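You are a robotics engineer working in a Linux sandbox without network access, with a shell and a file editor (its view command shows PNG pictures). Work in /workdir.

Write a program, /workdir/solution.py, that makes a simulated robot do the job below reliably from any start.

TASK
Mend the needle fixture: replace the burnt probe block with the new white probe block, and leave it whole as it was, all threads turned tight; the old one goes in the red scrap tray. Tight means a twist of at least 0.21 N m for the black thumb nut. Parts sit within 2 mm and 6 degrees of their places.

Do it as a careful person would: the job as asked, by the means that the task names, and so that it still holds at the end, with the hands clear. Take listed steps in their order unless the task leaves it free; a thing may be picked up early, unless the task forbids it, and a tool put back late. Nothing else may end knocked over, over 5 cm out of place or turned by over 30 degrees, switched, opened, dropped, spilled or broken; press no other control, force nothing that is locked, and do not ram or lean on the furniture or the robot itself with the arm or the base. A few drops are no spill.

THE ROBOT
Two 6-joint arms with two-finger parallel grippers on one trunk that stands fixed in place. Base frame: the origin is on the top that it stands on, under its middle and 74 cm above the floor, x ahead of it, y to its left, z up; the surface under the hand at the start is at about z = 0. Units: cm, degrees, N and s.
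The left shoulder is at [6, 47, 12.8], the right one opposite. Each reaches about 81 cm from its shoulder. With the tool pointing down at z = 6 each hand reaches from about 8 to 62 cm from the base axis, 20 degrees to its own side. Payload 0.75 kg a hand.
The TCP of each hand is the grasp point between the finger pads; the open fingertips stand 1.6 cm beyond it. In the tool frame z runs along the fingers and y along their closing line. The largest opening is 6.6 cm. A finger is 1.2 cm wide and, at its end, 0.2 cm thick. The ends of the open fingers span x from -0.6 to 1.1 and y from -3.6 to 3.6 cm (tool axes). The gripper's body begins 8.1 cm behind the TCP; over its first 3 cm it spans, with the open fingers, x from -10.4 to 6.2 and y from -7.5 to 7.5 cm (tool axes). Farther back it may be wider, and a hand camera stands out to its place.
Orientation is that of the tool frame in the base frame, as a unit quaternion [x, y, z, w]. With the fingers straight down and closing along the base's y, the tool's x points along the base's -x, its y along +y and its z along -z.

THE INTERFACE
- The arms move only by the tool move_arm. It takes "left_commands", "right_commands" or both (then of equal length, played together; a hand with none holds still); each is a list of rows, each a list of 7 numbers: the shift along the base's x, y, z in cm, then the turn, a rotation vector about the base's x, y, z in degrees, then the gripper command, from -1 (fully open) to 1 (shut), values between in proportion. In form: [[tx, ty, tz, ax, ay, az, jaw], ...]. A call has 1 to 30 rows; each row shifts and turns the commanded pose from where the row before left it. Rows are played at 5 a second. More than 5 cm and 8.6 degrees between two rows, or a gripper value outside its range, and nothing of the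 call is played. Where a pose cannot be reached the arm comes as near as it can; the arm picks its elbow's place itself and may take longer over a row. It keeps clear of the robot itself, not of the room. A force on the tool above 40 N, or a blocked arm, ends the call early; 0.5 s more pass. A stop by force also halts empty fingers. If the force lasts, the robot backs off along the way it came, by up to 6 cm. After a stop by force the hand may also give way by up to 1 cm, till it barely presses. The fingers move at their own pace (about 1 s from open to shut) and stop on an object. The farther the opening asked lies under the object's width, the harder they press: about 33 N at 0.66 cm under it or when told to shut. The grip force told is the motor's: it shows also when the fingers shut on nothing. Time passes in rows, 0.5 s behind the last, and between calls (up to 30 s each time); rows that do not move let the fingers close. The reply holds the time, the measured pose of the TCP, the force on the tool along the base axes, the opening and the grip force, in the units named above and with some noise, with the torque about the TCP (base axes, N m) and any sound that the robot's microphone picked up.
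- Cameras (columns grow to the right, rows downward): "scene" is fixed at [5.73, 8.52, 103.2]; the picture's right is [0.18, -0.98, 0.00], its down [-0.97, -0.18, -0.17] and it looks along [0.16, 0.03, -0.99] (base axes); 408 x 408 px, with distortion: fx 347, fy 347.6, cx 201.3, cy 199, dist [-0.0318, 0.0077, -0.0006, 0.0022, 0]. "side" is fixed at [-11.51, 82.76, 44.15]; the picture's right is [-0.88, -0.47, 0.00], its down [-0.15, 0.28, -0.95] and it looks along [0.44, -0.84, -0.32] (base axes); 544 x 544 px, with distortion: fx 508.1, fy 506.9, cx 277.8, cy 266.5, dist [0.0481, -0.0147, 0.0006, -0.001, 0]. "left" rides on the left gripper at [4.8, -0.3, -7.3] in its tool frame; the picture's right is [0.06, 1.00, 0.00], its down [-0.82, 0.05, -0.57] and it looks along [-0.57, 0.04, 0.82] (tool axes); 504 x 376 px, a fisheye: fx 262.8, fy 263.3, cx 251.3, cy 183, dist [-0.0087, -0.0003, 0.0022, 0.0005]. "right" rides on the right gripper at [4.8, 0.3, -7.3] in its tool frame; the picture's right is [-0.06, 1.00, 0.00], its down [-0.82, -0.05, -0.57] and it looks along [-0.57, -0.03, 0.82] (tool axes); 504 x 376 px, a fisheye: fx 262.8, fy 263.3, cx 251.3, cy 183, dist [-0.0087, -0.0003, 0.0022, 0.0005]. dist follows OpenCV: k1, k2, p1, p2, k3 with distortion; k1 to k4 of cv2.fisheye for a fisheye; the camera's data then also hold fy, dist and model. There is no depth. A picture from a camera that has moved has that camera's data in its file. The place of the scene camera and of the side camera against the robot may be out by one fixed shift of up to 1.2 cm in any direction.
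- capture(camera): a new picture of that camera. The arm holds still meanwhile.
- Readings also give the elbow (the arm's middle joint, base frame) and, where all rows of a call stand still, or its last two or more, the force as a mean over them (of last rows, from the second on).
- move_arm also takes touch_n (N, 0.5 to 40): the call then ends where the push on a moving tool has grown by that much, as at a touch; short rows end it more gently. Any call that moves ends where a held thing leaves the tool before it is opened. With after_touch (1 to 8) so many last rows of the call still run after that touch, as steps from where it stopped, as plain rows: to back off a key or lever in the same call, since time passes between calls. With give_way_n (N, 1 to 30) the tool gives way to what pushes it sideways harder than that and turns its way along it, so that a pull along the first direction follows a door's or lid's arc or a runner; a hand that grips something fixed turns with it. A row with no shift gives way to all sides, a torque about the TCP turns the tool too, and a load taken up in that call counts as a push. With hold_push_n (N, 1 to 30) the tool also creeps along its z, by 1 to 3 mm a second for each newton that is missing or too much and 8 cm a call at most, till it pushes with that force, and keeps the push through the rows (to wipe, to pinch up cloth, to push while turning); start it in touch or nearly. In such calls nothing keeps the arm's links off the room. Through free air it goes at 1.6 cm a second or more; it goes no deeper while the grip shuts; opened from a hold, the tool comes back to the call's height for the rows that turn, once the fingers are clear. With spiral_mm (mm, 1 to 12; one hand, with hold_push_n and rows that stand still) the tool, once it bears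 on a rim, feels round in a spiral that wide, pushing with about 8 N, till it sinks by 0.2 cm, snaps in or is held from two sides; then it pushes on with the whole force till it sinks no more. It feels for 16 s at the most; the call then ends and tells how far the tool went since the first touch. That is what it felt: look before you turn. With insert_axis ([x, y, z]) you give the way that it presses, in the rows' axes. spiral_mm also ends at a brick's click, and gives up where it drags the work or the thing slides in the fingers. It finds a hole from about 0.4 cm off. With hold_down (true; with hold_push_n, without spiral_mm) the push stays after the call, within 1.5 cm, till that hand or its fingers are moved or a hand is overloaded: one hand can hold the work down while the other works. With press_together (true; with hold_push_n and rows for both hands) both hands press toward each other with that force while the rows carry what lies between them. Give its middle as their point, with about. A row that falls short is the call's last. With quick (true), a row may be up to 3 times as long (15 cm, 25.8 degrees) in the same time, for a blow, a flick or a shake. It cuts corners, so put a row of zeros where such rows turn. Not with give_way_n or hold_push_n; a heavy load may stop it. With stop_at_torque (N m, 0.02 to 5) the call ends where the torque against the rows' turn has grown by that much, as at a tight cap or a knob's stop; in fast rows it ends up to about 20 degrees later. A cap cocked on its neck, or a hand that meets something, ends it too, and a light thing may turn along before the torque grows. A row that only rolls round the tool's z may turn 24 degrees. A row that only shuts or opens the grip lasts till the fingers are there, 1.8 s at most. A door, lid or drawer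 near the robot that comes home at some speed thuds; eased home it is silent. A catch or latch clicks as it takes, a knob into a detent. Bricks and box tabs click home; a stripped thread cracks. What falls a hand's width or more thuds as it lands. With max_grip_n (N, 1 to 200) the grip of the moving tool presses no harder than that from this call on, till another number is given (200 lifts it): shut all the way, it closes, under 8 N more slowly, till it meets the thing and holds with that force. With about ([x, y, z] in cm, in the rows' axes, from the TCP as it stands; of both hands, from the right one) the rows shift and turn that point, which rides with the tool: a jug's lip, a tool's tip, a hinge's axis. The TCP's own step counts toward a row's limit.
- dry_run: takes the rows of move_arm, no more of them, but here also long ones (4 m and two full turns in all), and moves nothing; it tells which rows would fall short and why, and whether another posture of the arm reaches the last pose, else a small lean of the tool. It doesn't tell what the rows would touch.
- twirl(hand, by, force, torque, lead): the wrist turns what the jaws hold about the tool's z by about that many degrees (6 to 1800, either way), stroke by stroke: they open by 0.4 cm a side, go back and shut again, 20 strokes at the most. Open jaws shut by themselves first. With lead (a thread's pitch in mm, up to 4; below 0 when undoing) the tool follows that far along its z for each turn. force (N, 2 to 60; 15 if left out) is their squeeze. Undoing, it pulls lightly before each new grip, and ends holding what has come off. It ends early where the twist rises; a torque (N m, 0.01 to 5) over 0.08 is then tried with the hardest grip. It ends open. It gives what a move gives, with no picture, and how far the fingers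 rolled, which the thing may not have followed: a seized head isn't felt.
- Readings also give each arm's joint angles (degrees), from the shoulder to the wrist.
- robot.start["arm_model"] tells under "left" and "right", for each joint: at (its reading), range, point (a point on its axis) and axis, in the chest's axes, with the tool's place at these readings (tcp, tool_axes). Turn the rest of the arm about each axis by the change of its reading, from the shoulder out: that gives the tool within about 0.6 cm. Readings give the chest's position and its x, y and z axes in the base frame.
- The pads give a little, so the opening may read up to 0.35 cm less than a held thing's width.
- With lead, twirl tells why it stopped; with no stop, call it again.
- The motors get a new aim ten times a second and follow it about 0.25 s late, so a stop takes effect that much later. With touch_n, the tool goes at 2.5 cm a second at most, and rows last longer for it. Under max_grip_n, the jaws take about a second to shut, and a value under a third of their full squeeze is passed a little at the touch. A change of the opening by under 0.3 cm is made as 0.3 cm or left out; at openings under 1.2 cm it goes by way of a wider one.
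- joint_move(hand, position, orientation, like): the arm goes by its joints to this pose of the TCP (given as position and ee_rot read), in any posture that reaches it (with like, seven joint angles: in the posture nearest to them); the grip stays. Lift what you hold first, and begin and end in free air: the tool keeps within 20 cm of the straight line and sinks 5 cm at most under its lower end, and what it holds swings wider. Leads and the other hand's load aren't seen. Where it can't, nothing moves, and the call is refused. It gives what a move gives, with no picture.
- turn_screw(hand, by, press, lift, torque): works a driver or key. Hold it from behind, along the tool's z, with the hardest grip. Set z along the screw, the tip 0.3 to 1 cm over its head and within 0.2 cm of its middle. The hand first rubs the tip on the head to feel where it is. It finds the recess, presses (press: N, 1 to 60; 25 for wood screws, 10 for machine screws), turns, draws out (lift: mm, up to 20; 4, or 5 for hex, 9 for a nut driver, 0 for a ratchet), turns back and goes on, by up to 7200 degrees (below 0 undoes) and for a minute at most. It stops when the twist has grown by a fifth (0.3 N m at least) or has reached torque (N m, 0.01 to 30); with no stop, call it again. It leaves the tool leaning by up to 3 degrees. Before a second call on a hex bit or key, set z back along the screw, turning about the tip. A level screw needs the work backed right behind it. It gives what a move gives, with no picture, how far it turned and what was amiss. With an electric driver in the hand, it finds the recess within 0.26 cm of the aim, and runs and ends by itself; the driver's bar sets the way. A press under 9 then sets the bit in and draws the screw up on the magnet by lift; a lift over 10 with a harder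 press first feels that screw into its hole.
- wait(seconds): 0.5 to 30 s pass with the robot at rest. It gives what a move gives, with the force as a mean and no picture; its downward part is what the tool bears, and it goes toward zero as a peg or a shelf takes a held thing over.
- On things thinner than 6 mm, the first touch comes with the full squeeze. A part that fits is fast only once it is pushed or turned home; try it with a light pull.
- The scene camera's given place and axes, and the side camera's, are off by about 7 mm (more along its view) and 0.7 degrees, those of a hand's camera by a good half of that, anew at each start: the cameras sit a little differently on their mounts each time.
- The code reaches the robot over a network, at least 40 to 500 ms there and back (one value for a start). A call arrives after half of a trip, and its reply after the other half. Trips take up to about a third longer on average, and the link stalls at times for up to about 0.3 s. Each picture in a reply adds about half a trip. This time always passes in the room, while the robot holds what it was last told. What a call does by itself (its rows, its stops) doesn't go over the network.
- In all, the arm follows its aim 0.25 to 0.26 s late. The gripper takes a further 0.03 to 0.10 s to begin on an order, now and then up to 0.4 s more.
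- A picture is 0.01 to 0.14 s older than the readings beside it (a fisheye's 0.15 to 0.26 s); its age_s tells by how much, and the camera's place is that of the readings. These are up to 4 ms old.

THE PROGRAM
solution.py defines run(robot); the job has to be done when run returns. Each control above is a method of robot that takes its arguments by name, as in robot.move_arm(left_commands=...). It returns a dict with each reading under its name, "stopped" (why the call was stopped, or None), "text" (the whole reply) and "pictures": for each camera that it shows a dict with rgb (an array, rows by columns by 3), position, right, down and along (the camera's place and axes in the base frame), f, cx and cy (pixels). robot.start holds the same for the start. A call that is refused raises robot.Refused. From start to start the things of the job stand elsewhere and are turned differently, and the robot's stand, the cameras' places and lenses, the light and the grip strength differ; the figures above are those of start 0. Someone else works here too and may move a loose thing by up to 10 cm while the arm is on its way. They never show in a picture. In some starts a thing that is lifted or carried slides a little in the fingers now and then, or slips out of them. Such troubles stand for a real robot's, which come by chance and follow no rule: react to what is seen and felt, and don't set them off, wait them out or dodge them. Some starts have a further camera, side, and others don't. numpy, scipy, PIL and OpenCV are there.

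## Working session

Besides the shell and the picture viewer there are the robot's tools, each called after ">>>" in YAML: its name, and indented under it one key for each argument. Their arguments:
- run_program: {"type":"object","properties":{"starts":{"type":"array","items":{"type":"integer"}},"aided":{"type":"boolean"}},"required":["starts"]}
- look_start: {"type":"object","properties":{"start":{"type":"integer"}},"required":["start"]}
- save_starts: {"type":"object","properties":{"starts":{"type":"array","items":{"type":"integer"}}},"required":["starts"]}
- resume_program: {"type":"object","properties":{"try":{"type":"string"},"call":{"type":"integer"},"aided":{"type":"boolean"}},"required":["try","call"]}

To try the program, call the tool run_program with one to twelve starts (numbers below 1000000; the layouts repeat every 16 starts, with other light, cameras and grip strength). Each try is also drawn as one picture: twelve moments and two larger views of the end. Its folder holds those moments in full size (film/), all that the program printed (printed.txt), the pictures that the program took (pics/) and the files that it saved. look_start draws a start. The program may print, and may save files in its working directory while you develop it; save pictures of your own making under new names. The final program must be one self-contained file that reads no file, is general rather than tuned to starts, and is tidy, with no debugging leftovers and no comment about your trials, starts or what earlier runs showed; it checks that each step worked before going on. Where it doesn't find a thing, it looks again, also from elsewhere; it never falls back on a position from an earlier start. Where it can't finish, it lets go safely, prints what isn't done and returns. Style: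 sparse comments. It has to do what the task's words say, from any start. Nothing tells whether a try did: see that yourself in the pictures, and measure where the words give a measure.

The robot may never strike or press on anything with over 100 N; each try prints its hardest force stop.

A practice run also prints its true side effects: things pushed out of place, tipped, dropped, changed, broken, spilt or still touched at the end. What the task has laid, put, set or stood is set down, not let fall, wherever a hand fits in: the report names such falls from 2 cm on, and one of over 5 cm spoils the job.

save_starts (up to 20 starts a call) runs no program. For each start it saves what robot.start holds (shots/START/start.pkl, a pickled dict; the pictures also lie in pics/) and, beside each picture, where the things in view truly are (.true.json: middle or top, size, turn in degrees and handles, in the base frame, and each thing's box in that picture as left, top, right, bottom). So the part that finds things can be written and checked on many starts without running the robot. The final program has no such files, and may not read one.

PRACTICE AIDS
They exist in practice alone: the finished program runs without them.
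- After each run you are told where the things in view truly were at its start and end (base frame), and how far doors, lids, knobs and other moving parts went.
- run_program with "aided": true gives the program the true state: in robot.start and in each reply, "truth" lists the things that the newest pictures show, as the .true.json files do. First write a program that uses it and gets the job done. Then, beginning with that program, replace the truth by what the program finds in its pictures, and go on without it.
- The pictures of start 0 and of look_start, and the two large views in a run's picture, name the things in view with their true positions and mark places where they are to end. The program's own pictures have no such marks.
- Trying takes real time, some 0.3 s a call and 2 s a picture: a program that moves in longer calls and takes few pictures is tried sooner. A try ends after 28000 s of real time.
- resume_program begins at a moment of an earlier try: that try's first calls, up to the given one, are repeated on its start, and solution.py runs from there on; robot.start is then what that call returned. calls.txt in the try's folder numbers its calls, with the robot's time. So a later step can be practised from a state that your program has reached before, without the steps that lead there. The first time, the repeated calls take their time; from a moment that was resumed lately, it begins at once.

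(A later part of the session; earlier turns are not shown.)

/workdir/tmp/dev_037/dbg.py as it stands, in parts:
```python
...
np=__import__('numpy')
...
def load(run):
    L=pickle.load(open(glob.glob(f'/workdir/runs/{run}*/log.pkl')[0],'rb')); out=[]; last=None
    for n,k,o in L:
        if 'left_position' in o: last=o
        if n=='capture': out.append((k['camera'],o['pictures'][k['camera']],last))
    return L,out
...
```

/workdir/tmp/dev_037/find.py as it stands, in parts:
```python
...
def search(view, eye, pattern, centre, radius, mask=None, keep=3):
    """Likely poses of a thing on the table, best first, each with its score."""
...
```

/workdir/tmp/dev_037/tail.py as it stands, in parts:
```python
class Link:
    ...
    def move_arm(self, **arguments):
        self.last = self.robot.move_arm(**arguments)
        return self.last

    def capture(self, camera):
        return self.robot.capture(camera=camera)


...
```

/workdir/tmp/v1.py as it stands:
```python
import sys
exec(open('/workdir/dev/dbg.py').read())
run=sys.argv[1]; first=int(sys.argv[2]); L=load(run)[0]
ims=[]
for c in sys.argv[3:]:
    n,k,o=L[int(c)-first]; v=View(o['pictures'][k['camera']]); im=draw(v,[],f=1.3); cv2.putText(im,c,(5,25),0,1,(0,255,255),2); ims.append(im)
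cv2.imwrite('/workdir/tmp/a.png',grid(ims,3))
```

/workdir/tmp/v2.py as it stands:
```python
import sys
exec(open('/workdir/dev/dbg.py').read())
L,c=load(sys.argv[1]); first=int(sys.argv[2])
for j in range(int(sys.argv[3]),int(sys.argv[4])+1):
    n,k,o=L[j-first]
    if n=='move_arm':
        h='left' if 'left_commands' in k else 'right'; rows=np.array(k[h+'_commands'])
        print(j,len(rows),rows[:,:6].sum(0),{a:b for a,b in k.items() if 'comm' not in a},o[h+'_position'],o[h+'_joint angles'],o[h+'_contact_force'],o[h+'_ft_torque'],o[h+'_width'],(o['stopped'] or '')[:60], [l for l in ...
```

```bash
cd /workdir && awk '/DROPPED/,0' runs/039_start179/notes.txt | grep -v "learn\|see " | cut -c1-190 | head -50; python3 tmp/v2.py 039_start179 0 100 116 | cut -c1-220
```

```text
[92 181] DROPPED thumb nut [ 30.73  17.06   9.3  -69.1    0.03]
      truth needl[30.1, 7.6, 3.5]-97/0 white[16.8, -7.5, 2.1]-51/0 green[29.7, 7.6, 4.3]-97/0 black[30.7, 16.3, 7.2]-62/0 black[28.7, -1.1, 6.4]-97/0 burnt[29.7, 7.6, 3.9]-97/0
[96 186] SNAG test slip
      truth needl[30.1, 7.6, 3.5]-97/0 white[16.8, -7.5, 2.1]-51/0 green[29.7, 7.6, 4.3]-97/0 black[30.7, 16.3, 7.2]-62/0 black[28.7, -1.1, 6.4]-97/0 burnt[29.7, 7.6, 3.9]-97/0
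[104 199] seated 60 0.88 [ 0.1   0.07  0.69 -0.    0.   -0.  ]
[110 209] seated 61 0.90 [-0.03 -0.05  0.68  0.   -0.   -0.  ]
[112 212] centre [ 0.01  0.06  0.05 -0.05 -0.12 -0.08] [0.1  1.   0.33 0.1  0.16 0.11]
[113 216] SNAG stopped in row 8 (left hand): the held thing left the tool; the commanded pose is now the measured one
      truth needl[30.5, 6.6, 3.5]-100/0 white[16.8, -7.5, 2.1]-51/0 green[30.1, 6.6, 4.3]-100/0 black[31.6, 15.3, 7.2]-68/0 black[28.7, -2.0, 6.4]-99/0 burnt[30.1, 6.7, 3.9]-100/0
[122 228] seated 63 0.93 [-0.02 -0.05  0.67  0.   -0.   -0.  ]
[125 232] centre [ 0.1   0.06 -0.22 -0.05  0.15 -0.23] [0.12 0.93 0.43 0.17 0.31 0.18]
[126 235] SNAG stopped in row 7 (left hand): the held thing left the tool; the commanded pose is now the measured one
      truth needl[30.7, 6.0, 3.5]-101/0 white[16.8, -7.5, 2.1]-51/0 green[30.3, 6.0, 4.3]-101/0 black[32.0, 14.7, 7.2]-65/0 black[28.7, -2.6, 6.4]-101/0 burnt[30.3, 6.1, 3.9]-101/0
[135 246] seated 61 0.90 [-0.02 -0.06  0.66  0.   -0.   -0.  ]
[137 249] centre [-0.07 -0.02 -0.01 -0.14  0.14 -0.06] [0.19 0.88 0.46 0.24 0.28 0.2 ]
[138 253] SNAG stopped in row 7 (left hand): the held thing left the tool; the commanded pose is now the measured one
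      truth needl[30.9, 5.1, 3.5]-102/0 white[16.8, -7.5, 2.1]-51/0 green[30.5, 5.2, 4.3]-102/0 black[32.4, 13.8, 7.2]-74/0 black[28.6, -3.4, 6.4]-102/0 burnt[30.5, 5.2, 3.9]-102/0
[147 264] seated 61 0.90 [-0.02 -0.05  0.67  0.   -0.   -0.  ]
[149 267] centre [ 0.03 -0.    0.1   0.04  0.19 -0.29] [0.23 0.78 0.49 0.24 0.31 0.28]
[150 270] SNAG stopped in row 7 (left hand): the held thing left the tool; the commanded pose is now the measured one
      truth needl[31.1, 4.4, 3.5]-104/0 white[16.8, -7.5, 2.1]-51/0 green[30.7, 4.5, 4.3]-104/0 black[32.9, 13.1, 7.2]-73/0 black[28.6, -4.0, 6.4]-104/0 burnt[30.7, 4.6, 3.9]-104/0
[159 280] seated 61 0.90 [-0.02 -0.06  0.65  0.   -0.   -0.  ]
[162 285] centre [ 0.06 -0.11  0.02 -0.16 -0.14 -0.1 ] [0.24 0.73 0.46 0.22 0.33 0.3 ]
[163 288] SNAG stopped in row 7 (left hand): the held thing left the tool; the commanded pose is now the measured one
      truth needl[31.3, 3.4, 3.5]-106/0 white[16.8, -7.5, 2.1]-51/0 green[31.0, 3.5, 4.3]-106/0 black[33.4, 12.0, 7.2]-71/0 black[28.5, -5.0, 6.4]-106/0 burnt[30.9, 3.6, 3.9]-106/0
100 2 [0. 0. 0. 0. 0. 0.] {} [30.38, 15.56, 13.74] [50.7, 8.0, 0.0, 97.6, 3.2, 72.1, 160.2] [-3.0, 4.0, -0.7] [-0.07, -0.02, -0.02] 6.59  []
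101 23 [  -0.34    0.34    1.15    1.18  -16.92 -160.55] {} [30.17, 15.56, 13.93] [50.8, 7.3, 0.0, 98.0, 3.4, 71.9, -0.8] [2.6, -1.8, -1.1] [-0.07, -0.01, 0.03] 6.59  []
103 4 [-0.04  0.19 -3.32  1.63  1.24  0.12] {} [30.2, 15.69, 12.08] [50.7, 8.4, 0.0, 100.3, 3.4, 68.8, -1.2] [0.3, -1.2, 2.5] [0.03, 0.04, 0.02] 6.59  []
105 2 [0. 0. 0. 0. 0. 0.] {} [30.23, 15.8, 11.86] [50.6, 8.4, 0.0, 100.7, 3.3, 68.5, -1.4] [0.9, -1.6, 2.6] [0.02, 0.09, 0.01] 4.06  []
106 24 [   0.09   -0.15    3.31    0.55  -17.19 -159.29] {} [30.02, 15.79, 13.7] [50.9, 6.9, 0.0, 99.1, 3.2, 71.1, -161.0] [-0.1, -0.5, -2.2] [0.01, 0.0, 0.0] 4.06  []
108 5 [ 0.05  0.08 -4.75  2.    1.54  0.38] {} [30.24, 15.59, 10.65] [50.8, 9.4, 0.0, 101.8, 3.4, 66.3, -161.1] [0.7, 0.1, 2.4] [0.05, 0.08, 0.0] 4.06  []
111 3 [-0.04  0.11 -1.89 -0.01 -0.14  0.16] {} [30.15, 15.74, 8.76] [50.8, 10.5, 0.0, 104.2, 3.4, 62.8, -161.1] [0.4, -1.1, 2.0] [0.07, 0.07, -0.03] 4.06  []
112 1 [ 0.17 -0.21  0.86 -1.03 -0.85  0.  ] {} [30.27, 15.75, 8.77] [50.7, 10.5, 0.0, 104.2, 3.3, 62.5, -161.2] [0.6, -1.6, -0.6] [0.0, -0.04, -0.05] 4.06  []
113 15 [  0.     0.     0.    -2.8   29.01 319.98] {'max_grip_n': 25} [30.46, 16.65, 8.6] [50.0, 10.3, 0.0, 104.8, 2.5, 63.4, -22.8] [-0.4, 1.3, 0.2] [-0.04, -0.01, -0.01] 0.0 stopped in row 8 (left hand): the held thing
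115 2 [0. 0. 0. 0. 0. 0.] {} [30.48, 16.67, 8.6] [50.0, 10.3, 0.0, 104.7, 2.4, 63.4, -22.8] [-0.7, 0.6, -0.7] [0.0, -0.01, -0.02] 4.02  []
116 5 [ 0.34 -0.21  4.34 -3.43 -1.8  -0.28] {} [30.63, 16.57, 11.78] [49.4, 7.2, 0.0, 102.6, 3.5, 66.8, -23.7] [-0.2, 0.0, -3.2] [-0.07, -0.11, -0.01] 4.02  []
```

```bash
cd /workdir && for s in 177 178; do awk '/===== tighten/,0' runs/039_start$s/notes.txt | grep -v "learn\|see " | cut -c1-190 | awk '/DROPPED/,0' | head -12; python3 - <<E
import pickle
L=pickle.load(open('runs/039_start$s/log.pkl','rb'))
print([(i,l[50:]) for i,(n,k,o) in enumerate(L) if n=='move_arm' for l in o['text'].split('\n') if 'out of reach' in l][:3])
E
done
```

```text
[322 534] DROPPED thumb nut [ 36.4   16.72   9.71 -64.63   0.18]
      truth needl[35.0, 8.2, 3.5]-101/0 white[34.6, 8.3, 3.9]79/0 green[34.6, 8.4, 4.3]-100/0 black[36.5, 15.3, 7.1]-5/93 black[30.9, -13.0, 0.8]-127/0 burnt[17.3, -8.1, 2.5]-76/0
[326 538] SNAG test slip
      truth needl[35.0, 8.2, 3.5]-101/0 white[34.6, 8.3, 3.9]79/0 green[34.6, 8.4, 4.3]-100/0 black[36.5, 15.3, 7.1]-5/93 black[30.9, -13.0, 0.8]-127/0 burnt[17.3, -8.1, 2.5]-76/0
[334 551] seated 32 0.47 [ 0.45  0.26  0.42 -0.    0.   -0.  ]
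[336 553] small thumb nut 35 0.51 [ 40.58   6.26   0.1  115.65   0.06]
[338 558] small thumb nut 27 0.40 [ 41.47  11.9    0.04 115.65   0.06]
[341 567] small thumb nut 22 0.32 [ 41.53  10.31   0.07 115.65   0.04]
[341 567] small thumb nut 28 0.41 [ 40.39   4.3   -0.04 115.65   0.02]
[341 567] small thumb nut 34 0.50 [ 40.74   6.1    0.04 115.65   0.03]
[348 582] SNAG the left arm fell short
      truth needl[35.0, 8.2, 3.5]-101/0 white[34.6, 8.3, 3.9]79/0 green[34.6, 8.4, 4.3]-100/0 black[36.5, 15.3, 7.1]-5/93 black[30.9, -13.0, 0.8]-127/0 burnt[17.3, -8.1, 2.5]-76/0
[(348, "rm can: row 9 (row 9: the arm would meet the robot's body; short by 1.3 cm and 1.0 degrees)"), (369, "rm can: row 9 (row 9: the arm would meet the robot's body; short by 1.0 cm and 0.0 degrees)"), (390, "rm can: row 9 (row 9: the arm would meet the robot's body; short by 1.0 cm and 0.0 degrees)")]
[385 629] DROPPED thumb nut [ 31.53  12.04   9.22 -73.38   0.09]
      truth needl[31.5, 3.7, 3.5]-91/0 white[31.2, 3.7, 3.9]89/0 green[31.2, 3.7, 4.3]-91/0 black[31.1, 12.0, 7.3]120/39 black[25.0, -18.9, 0.8]-90/0 burnt[13.5, -6.3, 2.5]-22/0
[389 634] SNAG test slip
      truth needl[31.5, 3.7, 3.5]-91/0 white[31.2, 3.7, 3.9]89/0 green[31.2, 3.7, 4.3]-91/0 black[31.1, 12.0, 7.3]120/39 black[25.0, -18.9, 0.8]-90/0 burnt[13.5, -6.3, 2.5]-22/0
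[397 647] seated 28 0.41 [ 0.28 -0.19 -0.02 -0.    0.    0.  ]
[401 654] small thumb nut 29 0.43 [ 37.53  10.53  -0.02 107.04   0.02]
[401 654] small thumb nut 23 0.43 [ 37.39   2.84  -0.04 107.04   0.04]
[404 663] small thumb nut 29 0.43 [ 37.28   8.29  -0.04 107.04   0.04]
[404 663] small thumb nut 30 0.44 [ 37.13  -2.16   0.14 107.04   0.07]
[404 663] small thumb nut 33 0.49 [ 37.69   2.83   0.02 107.04   0.07]
[408 674] small thumb nut 24 0.43 [  9.74 -37.25  -0.04  -0.     0.02]
[410 679] small thumb nut 18 0.32 [  2.68 -37.19   0.03  -0.     0.01]
[(411, "arm can: row 12 (row 12: the arm would meet the robot's body; short by 2.8 cm and 0.0 degrees)"), (413, "arm can: row 1 (row 1: the arm would meet the robot's body; short by 0.4 cm and 1.0 degrees)"), (415, "arm can: row 1 (row 1: the arm would meet the robot's body; short by 0.4 cm and 2.0 degrees)")]
```

```bash
cd /workdir && python3 tmp/v2.py 039_start179 0 70 99 | cut -c1-200; python3 tmp/v2.py 039_start179 0 123 126 | cut -c1-200;  grep -n "^\[8[0-9] \|^\[9[01] " runs/039_start179/notes.txt | grep -v learn | cut -c1-150
```

```text
71 3 [-0.37  0.33 -2.78  1.73  1.32  0.53] {} [30.25, 15.68, 8.27] [50.8, 10.9, 0.0, 104.7, 3.3, 61.4, -159.2] [0.8, -0.7, 1.3] [0.06, 0.02, 0.05] 4.02  []
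72 1 [ 0.16 -0.19  0.86 -1.02 -0.83 -0.  ] {} [30.24, 15.74, 8.28] [50.8, 10.8, 0.0, 104.8, 3.2, 61.6, -159.2] [-1.8, 1.6, -1.0] [-0.12, -0.03, -0.01] 4.02  []
73 15 [  0.     0.     0.    -2.48  28.65 318.11] {'max_grip_n': 25} [30.24, 15.68, 8.36] [50.8, 10.8, 0.0, 104.6, 3.2, 61.7, 159.3] [-0.8, 1.7, -0.4] [0.0, -0.05, -0.06] 2.85  []
74 4 [ 0.05 -0.13  1.99 -0.76 -0.64 -1.15] {} [30.16, 15.68, 9.47] [50.8, 10.1, 0.0, 103.3, 3.3, 64.1, 159.0] [0.4, -0.5, -2.1] [0.01, 0.03, -0.01] 4.06  []
75 14 [   0.      0.      0.      5.41  -32.92 -317.25] {} [30.19, 15.63, 9.7] [50.9, 9.9, 0.0, 103.1, 3.3, 64.3, -159.3] [1.4, -1.5, -0.9] [0.09, 0.04, 0.02] 4.06  []
77 3 [-0.05  0.41 -2.69  1.87  1.5   0.92] {} [30.27, 15.75, 8.5] [50.7, 10.8, 0.0, 104.2, 3.2, 62.4, -159.5] [-1.1, -1.4, 1.5] [0.05, 0.07, 0.02] 4.06  []
78 1 [ 0.16 -0.19  0.86 -1.02 -0.83  0.  ] {} [30.32, 15.72, 8.48] [50.7, 10.8, 0.0, 104.3, 3.2, 62.1, -159.5] [0.5, -1.2, -0.4] [0.01, 0.0, -0.03] 4.06  []
79 15 [  0.     0.     0.    -2.22  28.19 318.19] {'max_grip_n': 25} [30.25, 15.59, 8.58] [50.8, 10.8, 0.0, 104.2, 3.4, 62.1, 159.2] [1.6, -2.3, 2.6] [0.08, 0.22, -0.04] 2.89  []
80 4 [ 0.04 -0.25  2.04 -0.98 -0.7  -1.01] {} [30.25, 15.6, 9.67] [50.8, 10.1, 0.0, 102.9, 3.4, 64.4, 159.3] [0.6, -0.8, -1.7] [0.0, 0.01, 0.0] 4.1  []
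81 14 [   0.      0.      0.      5.56  -33.68 -317.34] {} [30.33, 15.55, 9.94] [50.8, 9.9, 0.0, 102.6, 3.3, 64.6, -159.1] [1.4, -2.6, -0.7] [0.05, 0.05, 0.01] 4.1  []
83 3 [-0.23  0.41 -2.81  1.86  1.52  0.97] {} [30.3, 15.66, 8.71] [50.7, 10.6, 0.0, 104.2, 3.2, 62.3, -159.2] [0.9, -0.7, 2.2] [0.08, 0.1, -0.01] 4.1  []
84 1 [ 0.16 -0.19  0.87 -1.03 -0.84  0.  ] {} [30.33, 15.7, 8.71] [50.6, 10.6, 0.0, 104.2, 3.4, 62.3, -159.4] [0.0, 0.3, -0.1] [0.03, 0.07, 0.04] 4.1  []
85 15 [  0.     0.     0.    -2.3   29.01 317.91] {'max_grip_n': 25} [30.26, 15.64, 8.79] [50.7, 10.5, 0.0, 104.1, 3.4, 62.4, 159.5] [-0.4, 0.0, 0.0] [0.09, 0.03, 0.0] 2.81  []
86 4 [ 0.05 -0.16  2.1  -0.83 -0.61 -0.63] {} [30.24, 15.62, 9.82] [50.7, 9.9, 0.0, 102.7, 3.4, 64.7, 159.6] [0.5, -0.9, -1.5] [0.06, 0.01, 0.01] 4.13  []
87 14 [   0.      0.      0.      5.34  -33.66 -317.72] {} [30.35, 15.59, 10.05] [50.7, 9.8, 0.0, 102.5, 3.2, 64.8, -159.2] [2.2, -1.8, -1.3] [0.07, 0.03, -0.02] 4.13  []
89 3 [-0.23  0.38 -2.93  1.96  1.56  0.86] {} [30.27, 15.71, 8.61] [50.6, 10.8, 0.0, 104.1, 3.5, 62.5, -159.5] [0.3, -0.8, 1.7] [0.11, 0.05, -0.03] 4.13  []
90 1 [ 0.16 -0.19  0.87 -1.03 -0.84 -0.  ] {} [30.3, 15.73, 8.6] [50.6, 10.8, 0.0, 104.1, 3.4, 62.5, -159.3] [0.8, -0.8, 0.1] [0.09, 0.07, -0.02] 4.13  []
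91 15 [  0.     0.     0.    -1.83  28.41 318.01] {'max_grip_n': 25} [30.29, 15.67, 8.62] [50.7, 10.7, 0.0, 104.2, 3.5, 62.3, 159.8] [-0.2, -0.1, 0.4] [-0.08, -0.07, 0.01] 2.89  []
92 4 [ 0.1  -0.16  1.76 -1.15 -0.84 -0.15] {} [30.3, 15.64, 9.49] [50.7, 10.2, 0.0, 103.1, 3.5, 64.0, 160.1] [-0.3, -0.6, -3.0] [-0.09, -0.07, -0.01] 2.89  []
93 2 [0. 0. 0. 0. 0. 0.] {} [30.31, 15.62, 9.58] [50.7, 10.1, 0.0, 103.1, 3.4, 64.0, 160.1] [0.4, -1.7, -1.7] [-0.05, -0.02, 0.04] 3.78  []
94 3 [-0.1   0.02  4.07 -0.2   0.02 -0.32] {} [30.36, 15.58, 13.54] [50.6, 7.6, 0.0, 98.5, 3.3, 70.9, 160.2] [-0.7, 0.5, -3.0] [-0.07, -0.07, -0.02] 3.78  []
95 2 [0. 0. 0. 0. 0. 0.] {} [30.35, 15.56, 13.68] [50.6, 7.5, 0.0, 98.3, 3.4, 71.1, 160.1] [1.0, -0.2, -2.4] [-0.01, -0.03, 0.01] 0.0  []
98 2 [0. 0. 0. 0. 0. 0.] {} [30.39, 15.51, 13.78] [50.6, 7.4, 0.0, 98.2, 3.4, 71.1, 160.2] [2.3, -1.9, -1.8] [0.03, 0.03, 0.0] 4.02  []
99 3 [ 0.1  -0.11 -1.27  1.92  1.54 -0.03] {} [30.34, 15.53, 13.71] [50.6, 7.9, 0.0, 97.7, 3.5, 72.0, 160.1] [-2.5, 4.1, -0.8] [-0.09, 0.0, 0.0] 4.02  []
123 3 [-0.08  0.14 -1.93 -0.1  -0.16  0.06] {} [31.17, 14.52, 8.79] [50.8, 13.3, 0.0, 100.1, 3.3, 64.3, -161.4] [0.5, 0.1, 3.0] [0.07, 0.03, 0.04] 4.02  []
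124 3 [ 0.23  0.09  1.25 -1.57 -1.22  0.33] {} [31.18, 14.75, 8.48] [50.5, 13.3, 0.0, 100.7, 3.5, 63.7, -161.9] [3.1, -3.8, -0.6] [0.01, -0.02, 0.01] 4.02  []
125 1 [ 0.11 -0.14 -0.45  0.39  0.32 -0.  ] {} [31.25, 14.7, 8.5] [50.4, 13.3, 0.0, 100.8, 3.6, 63.4, -162.0] [2.3, -1.9, -0.1] [0.06, 0.01, 0.0] 4.02  []
126 15 [  0.     0.     0.    -7.43  31.51 319.48] {'max_grip_n': 25} [32.05, 16.13, 8.43] [48.8, 12.1, 0.0, 102.5, 2.2, 62.5, -65.6] [-0.9, 2.3, -1.0] [-0.07, -0.08, 0.02] 0.23 stopped in row 7 (left
66:[82 160] see 145 1.00 [ 29.75   8.31   0.05 -96.34   0.2 ] [0.02 0.02 0.03]
67:[82 160] seated 63 0.93 [-0.03 -0.05  0.58  0.   -0.   -0.  ]
68:[84 162] centre [ 0.08  0.    0.12 -0.19 -0.05 -0.09] [0.1  1.04 0.28 0.11 0.09 0.11]
69:[85 167] turned False [-0.4  0.   0. ] 0.00 2.81 159.54
71:[88 172] see 147 1.00 [ 29.75   8.28   0.05 -96.36   0.21] [0.02 0.02 0.03]
72:[88 172] seated 61 0.90 [-0.06 -0.06  0.66  0.   -0.   -0.  ]
73:[90 175] centre [ 0.05  0.03 -0.07 -0.03  0.03  0.12] [0.1  1.04 0.29 0.1  0.1  0.11]
74:[91 180] turned False [-0.2 -0.1  0.4] 0.01 2.89 159.74
```

```bash
cd /workdir && cp solution.py tmp/keep.py && cat > solution.py <<'E'
import numpy as np, pickle
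def run(robot):
    np.set_printoptions(precision=2,suppress=True,linewidth=200)
    def show(o,tag):
        c=robot.capture(camera='left')
        t=[(t['name'][:5],t['centre'],t['yaw'],t['tilt']) for t in c['truth'] if t['name'] in('black thumb nut','needle fixture') and 'centre' in t][:2]
        print(tag,o['left_position'],o['left_joint angles'][6],o['left_width'],o['left_gripper_force'],o['left_contact_force'],o['left_ft_torque'],(o['stopped'] or '')[:40],t)
        return c
    o=robot.move_arm(left_commands=[[0]*6+[1]]*2,max_grip_n=25); show(o,'shut')
    ax=np.array([-2.8,29.01,319.98])/14
    for k in range(9):
        o=robot.move_arm(left_commands=[[0,0,0,*ax,1]],max_grip_n=25); show(o,k)
        if o['stopped']: break
E
```

```text
(no output)
```

>>> resume_program:
  try: "039_start179"
  call: 112
  aided: true

```text
start 179: the program ran to its end; ended at 226 s after 20 calls; force stops 0; side effects: nf nut is still touched; picture: runs/040_start179/film.png
truly, at the start (base frame, cm): needle fixture middle [30.1, 7.6, 3.5], turned -97.0 degrees; blue probe block middle [30.3, 12.6, 3.9], turned -97.0 degrees; white probe block middle [17.9, -17.5, 2.1], turned -36.0 degrees; yellow probe block middle [29.1, 2.6, 3.9], turned -97.0 degrees; green guide plate middle [29.7, 7.6, 4.3], turned -97.0 degrees; black thumb nut middle [30.8, 16.3, 6.4], turned -97.0 degrees; black thumb nut middle [28.7, -1.1, 6.4], turned -97.0 degrees; burnt probe block middle [29.7, 7.6, 3.9], turned -97.0 degrees; red scrap tray top [3.0, -12.2, 0.4], turned -2.0 degrees; fixture leaflet middle [51.0, 1.0, 13.3], turned -97.0 degrees; red scrap tray middle [3.0, -12.2, 1.4], turned -2.0 degrees
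truly, at the end (base frame, cm): needle fixture middle [30.0, 7.6, 3.5], turned -97.0 degrees; blue probe block middle [30.2, 12.6, 3.9], turned -97.0 degrees; white probe block middle [16.8, -7.5, 2.1], turned -51.0 degrees; yellow probe block middle [29.1, 2.7, 3.9], turned -97.0 degrees; green guide plate middle [29.7, 7.6, 4.3], turned -97.0 degrees; black thumb nut middle [30.7, 16.4, 7.2], turned 102.0 degrees; black thumb nut middle [28.7, -1.1, 6.4], turned -97.0 degrees; burnt probe block middle [29.7, 7.6, 3.9], turned -97.0 degrees; red scrap tray top [3.0, -12.2, 0.4], turned -2.0 degrees; fixture leaflet middle [51.0, 1.0, 13.3], turned -97.0 degrees; red scrap tray middle [3.0, -12.2, 1.4], turned -2.0 degrees; needle bin middle [58.5, 47.0, 3.0], turned -90.0 degrees
shut [30.26, 15.7, 8.76] -161.3 2.89 22.3 [0.8, -2.3, 4.3] [0.2, 0.07, -0.01]  [('needl', [30.1, 7.6, 3.5], -97.0, 0), ('black', [30.7, 16.3, 7.2], -62.0, 0)]
0 [30.26, 15.7, 8.76] -140.3 2.85 20.8 [2.3, -2.6, -0.9] [-0.02, -0.01, -0.4]  [('needl', [30.1, 7.6, 3.5], -97.0, 0), ('black', [30.7, 16.3, 7.2], -61.0, 0)]
1 [30.68, 15.84, 8.76] -117.3 2.81 20.3 [5.6, -0.8, -0.6] [-0.02, -0.09, -0.36]  [('needl', [30.0, 7.6, 3.5], -97.0, 0), ('black', [30.7, 16.4, 7.2], -60.0, 0)]
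2 [30.56, 16.03, 8.74] -92.5 2.81 19.1 [1.5, 2.6, 0.0] [0.04, -0.08, -0.06]  [('needl', [30.0, 7.6, 3.5], -97.0, 0), ('black', [30.6, 16.3, 7.2], -36.0, 0)]
3 [30.44, 16.15, 8.75] -70.5 2.81 19.7 [-2.2, 6.6, 6.6] [0.06, -0.06, -0.08]  [('needl', [30.0, 7.6, 3.5], -97.0, 0), ('black', [30.7, 16.3, 7.2], -13.0, 0)]
4 [30.25, 16.23, 8.73] -47.1 2.81 19.7 [-5.7, 9.2, 7.1] [0.04, -0.03, -0.07]  [('needl', [30.0, 7.6, 3.5], -97.0, 0), ('black', [30.7, 16.3, 7.2], 10.0, 0)]
5 [30.02, 16.21, 8.73] -24.6 2.81 19.7 [-7.6, 10.4, 8.9] [0.04, 0.06, -0.1]  [('needl', [30.0, 7.6, 3.5], -97.0, 0), ('black', [30.7, 16.3, 7.2], 33.0, 0)]
6 [29.83, 16.12, 8.74] -1.3 2.81 19.0 [-8.0, 8.7, 7.0] [0.09, 0.12, -0.01]  [('needl', [30.0, 7.6, 3.5], -97.0, 0), ('black', [30.7, 16.3, 7.2], 56.0, 0)]
7 [29.7, 15.96, 8.73] 21.8 2.81 19.1 [-8.2, 4.4, 6.0] [0.13, 0.22, -0.03]  [('needl', [30.0, 7.6, 3.5], -97.0, 0), ('black', [30.7, 16.3, 7.2], 79.0, 0)]
8 [29.62, 15.75, 8.76] 44.8 2.81 19.3 [-6.4, 0.3, 1.3] [0.07, 0.16, 0.02]  [('needl', [30.0, 7.6, 3.5], -97.0, 0), ('black', [30.7, 16.4, 7.2], 102.0, 0)]
```

```bash
cd /workdir && cat > solution.py <<'E'
import numpy as np, pickle
def run(robot):
    np.set_printoptions(precision=2,suppress=True,linewidth=200)
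    def show(o,tag):
        c=robot.capture(camera='left')
        t=[(t['centre'],t['yaw'],t['tilt']) for t in c['truth'] if t['name'] in('black thumb nut','needle fixture') and 'centre' in t][:2]
        print(tag,o['left_position'],o['left_joint angles'][6],o['left_width'],o['left_gripper_force'],o['left_contact_force'],o['left_ft_torque'],(o['stopped'] or '')[:40],t)
        return c
    o=robot.move_arm(left_commands=[[0]*6+[1]]*2,max_grip_n=25); show(o,'shut')
    for k in range(6):
        o=robot.move_arm(left_commands=[[0,0,0.5,0,0,0,1]]); show(o,k)
        if o['stopped']: break
E
```

```text
(no output)
```

>>> resume_program:
  try: "039_start179"
  call: 112
  aided: true

```text
start 179: the program ran to its end; ended at 222 s after 14 calls; force stops 0; side effects: nf nut is still touched; picture: runs/041_start179/film.png
truly, at the start (base frame, cm): needle fixture middle [30.1, 7.6, 3.5], turned -97.0 degrees; blue probe block middle [30.3, 12.6, 3.9], turned -97.0 degrees; white probe block middle [17.9, -17.5, 2.1], turned -36.0 degrees; yellow probe block middle [29.1, 2.6, 3.9], turned -97.0 degrees; green guide plate middle [29.7, 7.6, 4.3], turned -97.0 degrees; black thumb nut middle [30.8, 16.3, 6.4], turned -97.0 degrees; black thumb nut middle [28.7, -1.1, 6.4], turned -97.0 degrees; burnt probe block middle [29.7, 7.6, 3.9], turned -97.0 degrees; red scrap tray top [3.0, -12.2, 0.4], turned -2.0 degrees; fixture leaflet middle [51.0, 1.0, 13.3], turned -97.0 degrees; red scrap tray middle [3.0, -12.2, 1.4], turned -2.0 degrees
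truly, at the end (base frame, cm): needle fixture middle [30.1, 7.6, 3.5], turned -97.0 degrees; blue probe block middle [30.3, 12.6, 3.9], turned -97.0 degrees; white probe block middle [16.8, -7.5, 2.1], turned -51.0 degrees; yellow probe block middle [29.1, 2.6, 3.9], turned -97.0 degrees; green guide plate middle [29.7, 7.6, 4.3], turned -97.0 degrees; black thumb nut middle [30.6, 16.7, 9.1], turned -62.0 degrees; black thumb nut middle [28.7, -1.1, 6.4], turned -97.0 degrees; burnt probe block middle [29.7, 7.6, 3.9], turned -97.0 degrees; red scrap tray top [3.0, -12.2, 0.4], turned -2.0 degrees; fixture leaflet middle [51.0, 1.0, 13.3], turned -97.0 degrees; red scrap tray middle [3.0, -12.2, 1.4], turned -2.0 degrees; needle bin middle [58.5, 47.0, 3.0], turned -90.0 degrees
shut [30.26, 15.7, 8.76] -161.3 2.89 22.3 [0.8, -2.3, 4.3] [0.2, 0.07, -0.01]  [([30.1, 7.6, 3.5], -97.0, 0), ([30.7, 16.3, 7.2], -62.0, 0)]
0 [30.26, 15.7, 8.77] -161.3 2.89 23.0 [2.0, -4.9, -8.6] [-0.05, -0.16, -0.02]  [([30.1, 7.6, 3.5], -97.0, 0), ([30.7, 16.4, 7.2], -62.0, 0)]
1 [30.23, 15.72, 8.97] -161.3 2.89 22.4 [3.9, -6.7, -4.6] [-0.2, -0.18, 0.01]  [([30.1, 7.6, 3.5], -97.0, 0), ([30.7, 16.4, 7.4], -62.0, 0)]
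2 [30.22, 15.73, 9.27] -161.3 2.89 22.0 [2.2, -5.2, -5.7] [-0.19, -0.14, -0.01]  [([30.1, 7.6, 3.5], -97.0, 0), ([30.7, 16.4, 7.7], -62.0, 1)]
3 [30.07, 15.94, 9.73] -161.3 2.89 23.0 [-1.1, -1.2, -2.6] [-0.1, -0.06, 0.0]  [([30.1, 7.6, 3.5], -97.0, 0), ([30.6, 16.6, 8.2], -62.0, 1)]
4 [30.05, 15.95, 10.18] -161.2 2.89 23.0 [-0.6, -0.2, -3.0] [-0.04, -0.03, 0.0]  [([30.1, 7.6, 3.5], -97.0, 0), ([30.6, 16.6, 8.6], -62.0, 1)]
5 [30.04, 15.98, 10.74] -161.2 2.89 22.7 [-0.9, -0.7, -3.3] [-0.09, -0.06, 0.04]  [([30.1, 7.6, 3.5], -97.0, 0), ([30.6, 16.7, 9.1], -62.0, 1)]
```

```bash
cd /workdir && python3 tmp/v2.py 039_start177 0 344 350 | cut -c1-170; python3 tmp/v2.py 039_start178 0 405 417 | cut -c1-170; awk '/===== put the plate/,0' runs/039_start172/notes.txt | grep -v "learn" | cut -c1-210 | head -42
```

```text
344 20 [-23.28 -30.42  -3.55   2.28   1.94 -81.52] {} [4.92, 13.51, 14.2] [93.2, -1.1, 0.0, 108.1, -2.3, 74.7, -0.1] [0.9, 4.4, -2.3] [-0.13, 0.02, -0.02] 6.6  []
346 3 [-3.21  3.29  1.54 -2.78  0.03 -7.29] {} [1.64, 16.38, 15.45] [99.7, -7.7, 0.0, 113.1, -2.5, 74.4, -0.6] [-0.8, -4.3, 0.6] [0.09, 0.02, 0.0] 6.6  []
348 10 [-13.54 -11.71  -0.14   0.57   0.21 -14.1 ] {} [-13.16, 5.6, 15.0] [115.9, 20.3, 0.0, 77.2, -2.4, 82.9, 0.8] [2.6, 4.3, -1.0] [-0.06, 0.07, 0.03] 6.6  []
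350 3 [-0.   -0.    0.   -0.06 -0.08 -0.  ] {} [-13.13, 5.53, 15.02] [115.8, 20.3, 0.0, 77.1, -2.4, 82.9, 0.6] [-0.3, 2.2, -0.7] [0.09, -0.05, 0.01] 6.6  []
405 23 [ -4.08  31.7    3.27  -7.67  -7.11 163.39] {} [27.97, 44.08, 17.56] [11.7, -25.3, 0.0, 124.9, -4.6, 80.6, 1.2] [4.2, -1.2, 0.6] [-0.06, -0.01, 0.0] 6.6  []
407 20 [-17.35  10.71  -2.71  -1.15   2.42  58.83] {} [11.42, -32.08, 15.45] [70.6, -39.5, 0.0, 137.8, -0.4, 79.8, 2.3] [1.5, 3.6, 0.9] [0.09, -0.02, -0.01] 4.03  []
409 19 [-10.12   0.19  -0.4   -0.82   0.92  37.99] {} [1.22, -31.8, 15.05] [107.9, -38.6, 0.0, 138.0, -0.3, 79.4, 1.7] [-1.5, 4.2, 0.3] [0.11, 0.03, 0.03] 4.03  []
411 13 [-7.29 25.14 -1.44 -1.89 -0.93 -0.62] {} [-7.77, -9.4, 13.41] [110.3, 10.7, 0.0, 94.4, -0.3, 75.9, 4.6] [1.5, -4.5, -1.4] [0.12, 0.07, -0.01] 4.03  []
413 3 [ 0.04 -0.11  0.78  2.87  1.05  0.03] {} [-7.77, -9.35, 13.42] [110.2, 10.7, 0.0, 94.4, -0.3, 75.9, 4.6] [0.2, -1.8, -0.7] [-0.11, -0.01, -0.02] 4.03  []
415 3 [ 0.04 -0.11  0.78  2.87  1.05  0.03] {} [-7.74, -9.38, 13.4] [110.2, 10.7, 0.0, 94.3, -0.3, 75.9, 4.6] [1.3, -1.3, 1.0] [-0.03, -0.01, 0.02] 4.03  []
417 3 [ 0.04 -0.11  0.78  2.87  1.05  0.03] {} [-7.75, -9.37, 13.4] [110.2, 10.7, 0.0, 94.3, -0.3, 75.9, 4.6] [0.9, -1.2, 0.3] [-0.07, -0.03, 0.0] 4.03  []
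[359 598] ===== put the plate back
[362 604] plate 219 0.91 [  5.99  19.22   0.08 -98.03   0.35]
[366 610] plate 226 0.93 [  6.    19.18  -0.   -97.97   0.14]
[369 613] plate 216 0.92 [  6.    19.18   0.   -98.     0.31]
[371 615] plate 220 0.97 [  5.99  19.15  -0.02 -97.95   0.15]
[374 619] held 203 0.94 [-0.1   0.   -0.1  -0.    0.55 -0.16]
[376 623] held 195 0.91 [-0.11  0.01 -0.1   0.    0.47 -0.18]
[376 623] see 75 0.99 [ 37.85  10.13  -0.05 -83.     0.44] [0.02 0.05 0.05]
[381 630] held 199 0.93 [-0.11  0.   -0.09  0.    0.54 -0.16]
[381 630] line up 0.04 4.18 [-0.01 -0.04 -0.17  0.26  0.06  0.02]
[382 632] sink 0 3.43 [ 0.01 -0.05  3.59  0.11 -0.11  0.16] [ 0.5 -2.  -0.1]
[383 634] sink 0 2.59 [ 0.09 -0.08  2.78  0.1  -0.1   0.15] [ 1.3 -0.7  0.8]
[384 635] sink 0 1.78 [ 0.04 -0.02  2.    0.1  -0.1   0.13] [ 0.7 -2.3  0.6]
[385 637] sink 0 1.00 [ 0.02 -0.06  1.51 -0.22 -0.11  0.04] [-0.8 -1.6  8.9]
[386 641] sink 1 1.06 [ 0.   -0.08  1.29 -0.22 -0.11  0.04] [-2.1  2.4  1.2]
[387 644] sink 2 0.84 [ 0.01 -0.12  1.28 -0.22 -0.27  0.04] [-2.3  3.3  4.5]
[388 648] sink 3 0.83 [ 0.03 -0.13  1.27 -0.48  0.12  0.04] [-2.9  4.8  2.8]
      truth needl[38.0, 9.9, 3.5]-83/0 white[37.3, 9.8, 4.2]97/33 green[37.6, 9.8, 5.6]-83/1 black[34.8, 30.9, 0.8]-163/0 black[24.9, 28.8, 0.8]-111/0 burnt[19.7, 12.6, 2.5]-121/0
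[394 655] held 201 0.93 [-0.11  0.   -0.09  0.    0.43 -0.14]
[394 655] line up 0.04 4.36 [ 0.01  0.02  0.01  0.14 -0.18  0.08]
[395 657] sink 0 3.61 [-0.01 -0.02  3.82 -0.34 -0.2  -0.02] [ 0.7 -0.9 -0.2]
[396 658] sink 0 2.82 [ 0.01  0.02  3.09 -0.35 -0.2   0.05] [ 0.8 -1.7  1.2]
[397 660] sink 0 2.09 [ 0.01  0.01  2.48 -0.43 -0.28  0.03] [ 2.  -0.5 -0.6]
[398 662] sink 0 1.48 [ 0.03 -0.03  1.74 -0.5  -0.36  0.02] [ 3.4 -1.3 -0.1]
[399 664] sink 0 0.74 [ 0.02 -0.04  1.49 -0.58 -0.45  0.01] [ 2.2 -2.6 10.3]
[400 667] sink 1 1.04 [ 0.02 -0.03  1.53 -0.5  -0.52  0.01] [-1.4  0.8 -0.3]
[401 671] sink 2 1.08 [ 0.02 -0.04  1.51 -0.52 -0.04  0.02] [-1.   0.5  2. ]
[402 675] sink 3 1.06 [ 0.02 -0.08  1.51 -0.27 -0.27  0.02] [-1.   0.7  2.6]
      truth needl[38.0, 9.9, 3.5]-83/0 white[37.3, 9.8, 4.2]97/35 green[37.6, 9.8, 5.8]-83/1 black[34.8, 30.9, 0.8]-163/0 black[24.9, 28.8, 0.8]-111/0 burnt[19.7, 12.6, 2.5]-121/0
[406 679] held 201 0.93 [-0.12  0.   -0.1   0.01 -0.05 -0.1 ]
[406 679] line up 0.05 4.53 [ 0.02  0.02  0.18  0.53 -0.04 -0.11]
[407 680] sink 0 3.78 [-0.12 -0.04  4.03 -0.21  0.16 -0.21] [ 1.7 -0.9 10.6]
[408 682] sink 0 3.03 [ 0.    0.01  3.33 -0.28 -0.08  0.02] [ 0.  -0.7  0.4]
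[409 684] sink 0 2.33 [ 0.   -0.    2.7  -0.44 -0.25  0.  ] [ 1.7 -1.2 -0.1]
[410 686] sink 0 1.70 [ 0.02 -0.01  2.06 -0.68 -0.34 -0.01] [ 3.  -2.2  1.5]
[411 687] sink 0 1.06 [ 0.04 -0.01  1.55 -0.59 -0.41  0.05] [ 1.8 -2.2  2.1]
[412 691] sink 1 1.10 [ 0.04 -0.01  1.55 -0.36 -0.32 -0.02] [-1.4  0.9 -1.2]
[413 695] sink 2 1.10 [ 0.02 -0.05  1.52 -0.68 -0.34  0.05] [-1.7  3.6  0.2]
[414 699] sink 3 1.07 [ 0.   -0.1   1.47 -0.28 -0.23  0.06] [ 0.  -0.6  6. ]
      truth needl[38.0, 9.9, 3.5]-83/0 white[37.3, 9.8, 4.2]96/35 green[37.6, 9.8, 5.8]-83/1 black[34.8, 30.9, 0.8]-163/0 black[24.9, 28.8, 0.8]-111/0 burnt[19.7, 12.6, 2.5]-121/0
[419 704] held 197 0.92 [-0.12  0.   -0.11  0.01  0.42 -0.09]
[419 704] line up 0.06 4.42 [ 0.02  0.06  0.07 -0.58  0.03 -0.22]
```

```bash
cd /workdir && awk '/===== fit the white/,/MARK 7/' runs/039_start172/notes.txt | grep -v "learn" | awk '/DROPPED/,0' | sed 's/green.*//' | cut -c1-160 | head -52; awk '/===== scrap/,/MARK 6/' runs/039_start172/notes.txt | grep  "DROPPED\|truth\|SNAG\|held\|tipped" | sed 's/needl.*black[^ ]* [^ ]* [^ ]*//' | cut -c1-160 | head -20
```

```text
[325 558] DROPPED white block [37.98 10.15  7.67 96.93  1.  ]
      truth needl[38.0, 9.9, 3.5]-83/0 white[37.1, 9.8, 4.2]97/30 
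[329 562] SNAG test slip
      truth needl[38.0, 9.9, 3.5]-83/0 white[37.1, 9.8, 4.2]97/30 
[335 570] see 293 0.95 [ 37.87  10.08  -0.01 -82.73   0.62] [0.02 0.01 0.02]
[337 572] see 270 0.99 [ 37.85  10.08   0.01 -82.69   0.58] [0.02 0.01 0.02]
[337 572] seated 83 0.74 [-0.07  0.02  0.78 -0.21 -0.34 -0.09]
[340 576] see 238 0.97 [ 37.85  10.1    0.02 -82.75   0.59] [0.02 0.01 0.02]
[342 578] see 212 0.96 [ 37.86  10.09   0.01 -82.76   0.59] [0.02 0.01 0.02]
[342 578] seated 78 0.69 [ 0.01  0.46  0.43 -0.1  -0.09 -0.02]
[345 582] see 238 0.97 [ 37.85  10.09   0.03 -82.69   0.6 ] [0.02 0.01 0.02]
[347 584] see 204 0.98 [ 37.88  10.12  -0.01 -82.73   0.58] [0.02 0.01 0.01]
[349 585] see 203 0.99 [ 37.87  10.08  -0.02 -82.7    0.46] [0.01 0.01 0.01]
[351 588] SNAG the fingers missed the white block
      truth needl[38.0, 9.9, 3.5]-83/0 white[37.2, 9.8, 4.2]97/31 
[357 596] see 240 0.98 [ 37.85  10.1   -0.01 -82.78   0.49] [0.02 0.01 0.02]
[359 598] see 212 0.96 [ 37.87  10.08   0.01 -82.74   0.52] [0.02 0.01 0.02]
[359 598] seated 77 0.69 [ 0.15  0.15  0.01 -0.27  0.07 -0.14]
MARK 7 call 359
[259 471] held 72 0.90 [-0.14 -0.    0.2   0.   -0.   -0.03]
[260 473] DROPPED burnt block [37.98  9.96 10.25 97.18  0.44]
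      truth  burnt[37.7, 9.8, 4.8]-77/12
[264 477] SNAG test slip
      truth  burnt[37.7, 9.8, 4.8]-77/12
[287 505] tipped 0.57 0.91
[287 505] held 58 0.91 [ -0.53  -0.01  -0.56   0.08 -13.27  -0.07]
[289 509] tipped 0.79 0.95
[289 509] held 62 0.95 [ -0.61   0.01  -0.76   0.22 -20.15  -0.16]
[289 509] SNAG the burnt block has shifted in the fingers
      truth  burnt[20.9, 14.5, 11.0]-121/18
[292 511] held 52 0.85 [ -0.51   0.02  -0.59   0.08 -13.27  -0.06]
[294 513] held 51 0.84 [ -0.46   0.01  -0.68   0.08 -13.27  -0.07]
[296 515] held 52 0.84 [ -0.43   0.01  -0.72   0.07 -13.27  -0.1 ]
```

```bash
cd /workdir && python3 - <<'E'
import glob,re,numpy as np,collections
out=collections.defaultdict(list)
for f in sorted(glob.glob('runs/03[0-9]_*/notes.txt')):
    step=None
    for l in open(f):
        m=re.search('===== (.*)',l)
        if m: step=m.group(1)
        m=re.search(r'\] seated (\d+) ([\d.]+) \[(.*)\]',l)
        if m and step in('fit the white block','put the plate back'):
            out[step].append((float(m.group(2)),int(m.group(1)),float(m.group(3).split()[2]),f[5:17]))
for k,v in out.items():
    v.sort(); print(k,len(v),v[:12], np.median([x[0] for x in v]))
E
python3 tmp/v2.py 039_start172 0 350 352 | cut -c1-200; python3 tmp/v1.py 039_start172 0 342 349 359
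```

```text
fit the white block 77 [(0.69, 77, 0.01, '039_start172'), (0.69, 78, 0.43, '039_start172'), (0.74, 83, 0.78, '039_start172'), (0.8, 95, -0.07, '038_start173'), (0.82, 87, 0.05, '034_start154'), (0.82, 95, 0.01, '031_start124'), (0.83, 89, -0.04, '038_start175'), (0.83, 98, -0.05, '032_start0/n'), (0.84, 90, 0.03, '034_start156'), (0.84, 98, 0.03, '031_start128'), (0.85, 92, 0.0, '038_start171'), (0.85, 93, 0.09, '037_start170')] 0.93
put the plate back 74 [(0.84, 190, -0.04, '033_start145'), (0.85, 193, -0.04, '030_start115'), (0.86, 197, -0.03, '031_start126'), (0.87, 199, -0.04, '030_start122'), (0.87, 201, 0.0, '034_start154'), (0.87, 209, -0.05, '030_start123'), (0.88, 197, -0.02, '032_start3/n'), (0.88, 206, -0.04, '033_start138'), (0.89, 192, -0.02, '033_start146'), (0.89, 195, -0.03, '033_start141'), (0.89, 200, -0.04, '033_start144'), (0.89, 203, -0.04, '034_start157')] 0.92
350 3 [ 0.05 -0.02 -1.23 -0.03  0.03 -0.04] {} [37.53, 9.98, 5.08] [49.5, 30.8, 0.0, 79.7, 0.2, 69.4, -33.3] [0.7, -0.9, 0.5] [0.05, 0.11, 0.01] 4.0  []
351 2 [0. 0. 0. 0. 0. 0.] {'max_grip_n': 30} [37.43, 9.9, 5.1] [49.6, 30.7, 0.0, 79.8, 0.3, 69.2, -33.3] [-1.3, -0.6, 11.1] [0.09, -0.14, -0.04] 3.29  []
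```

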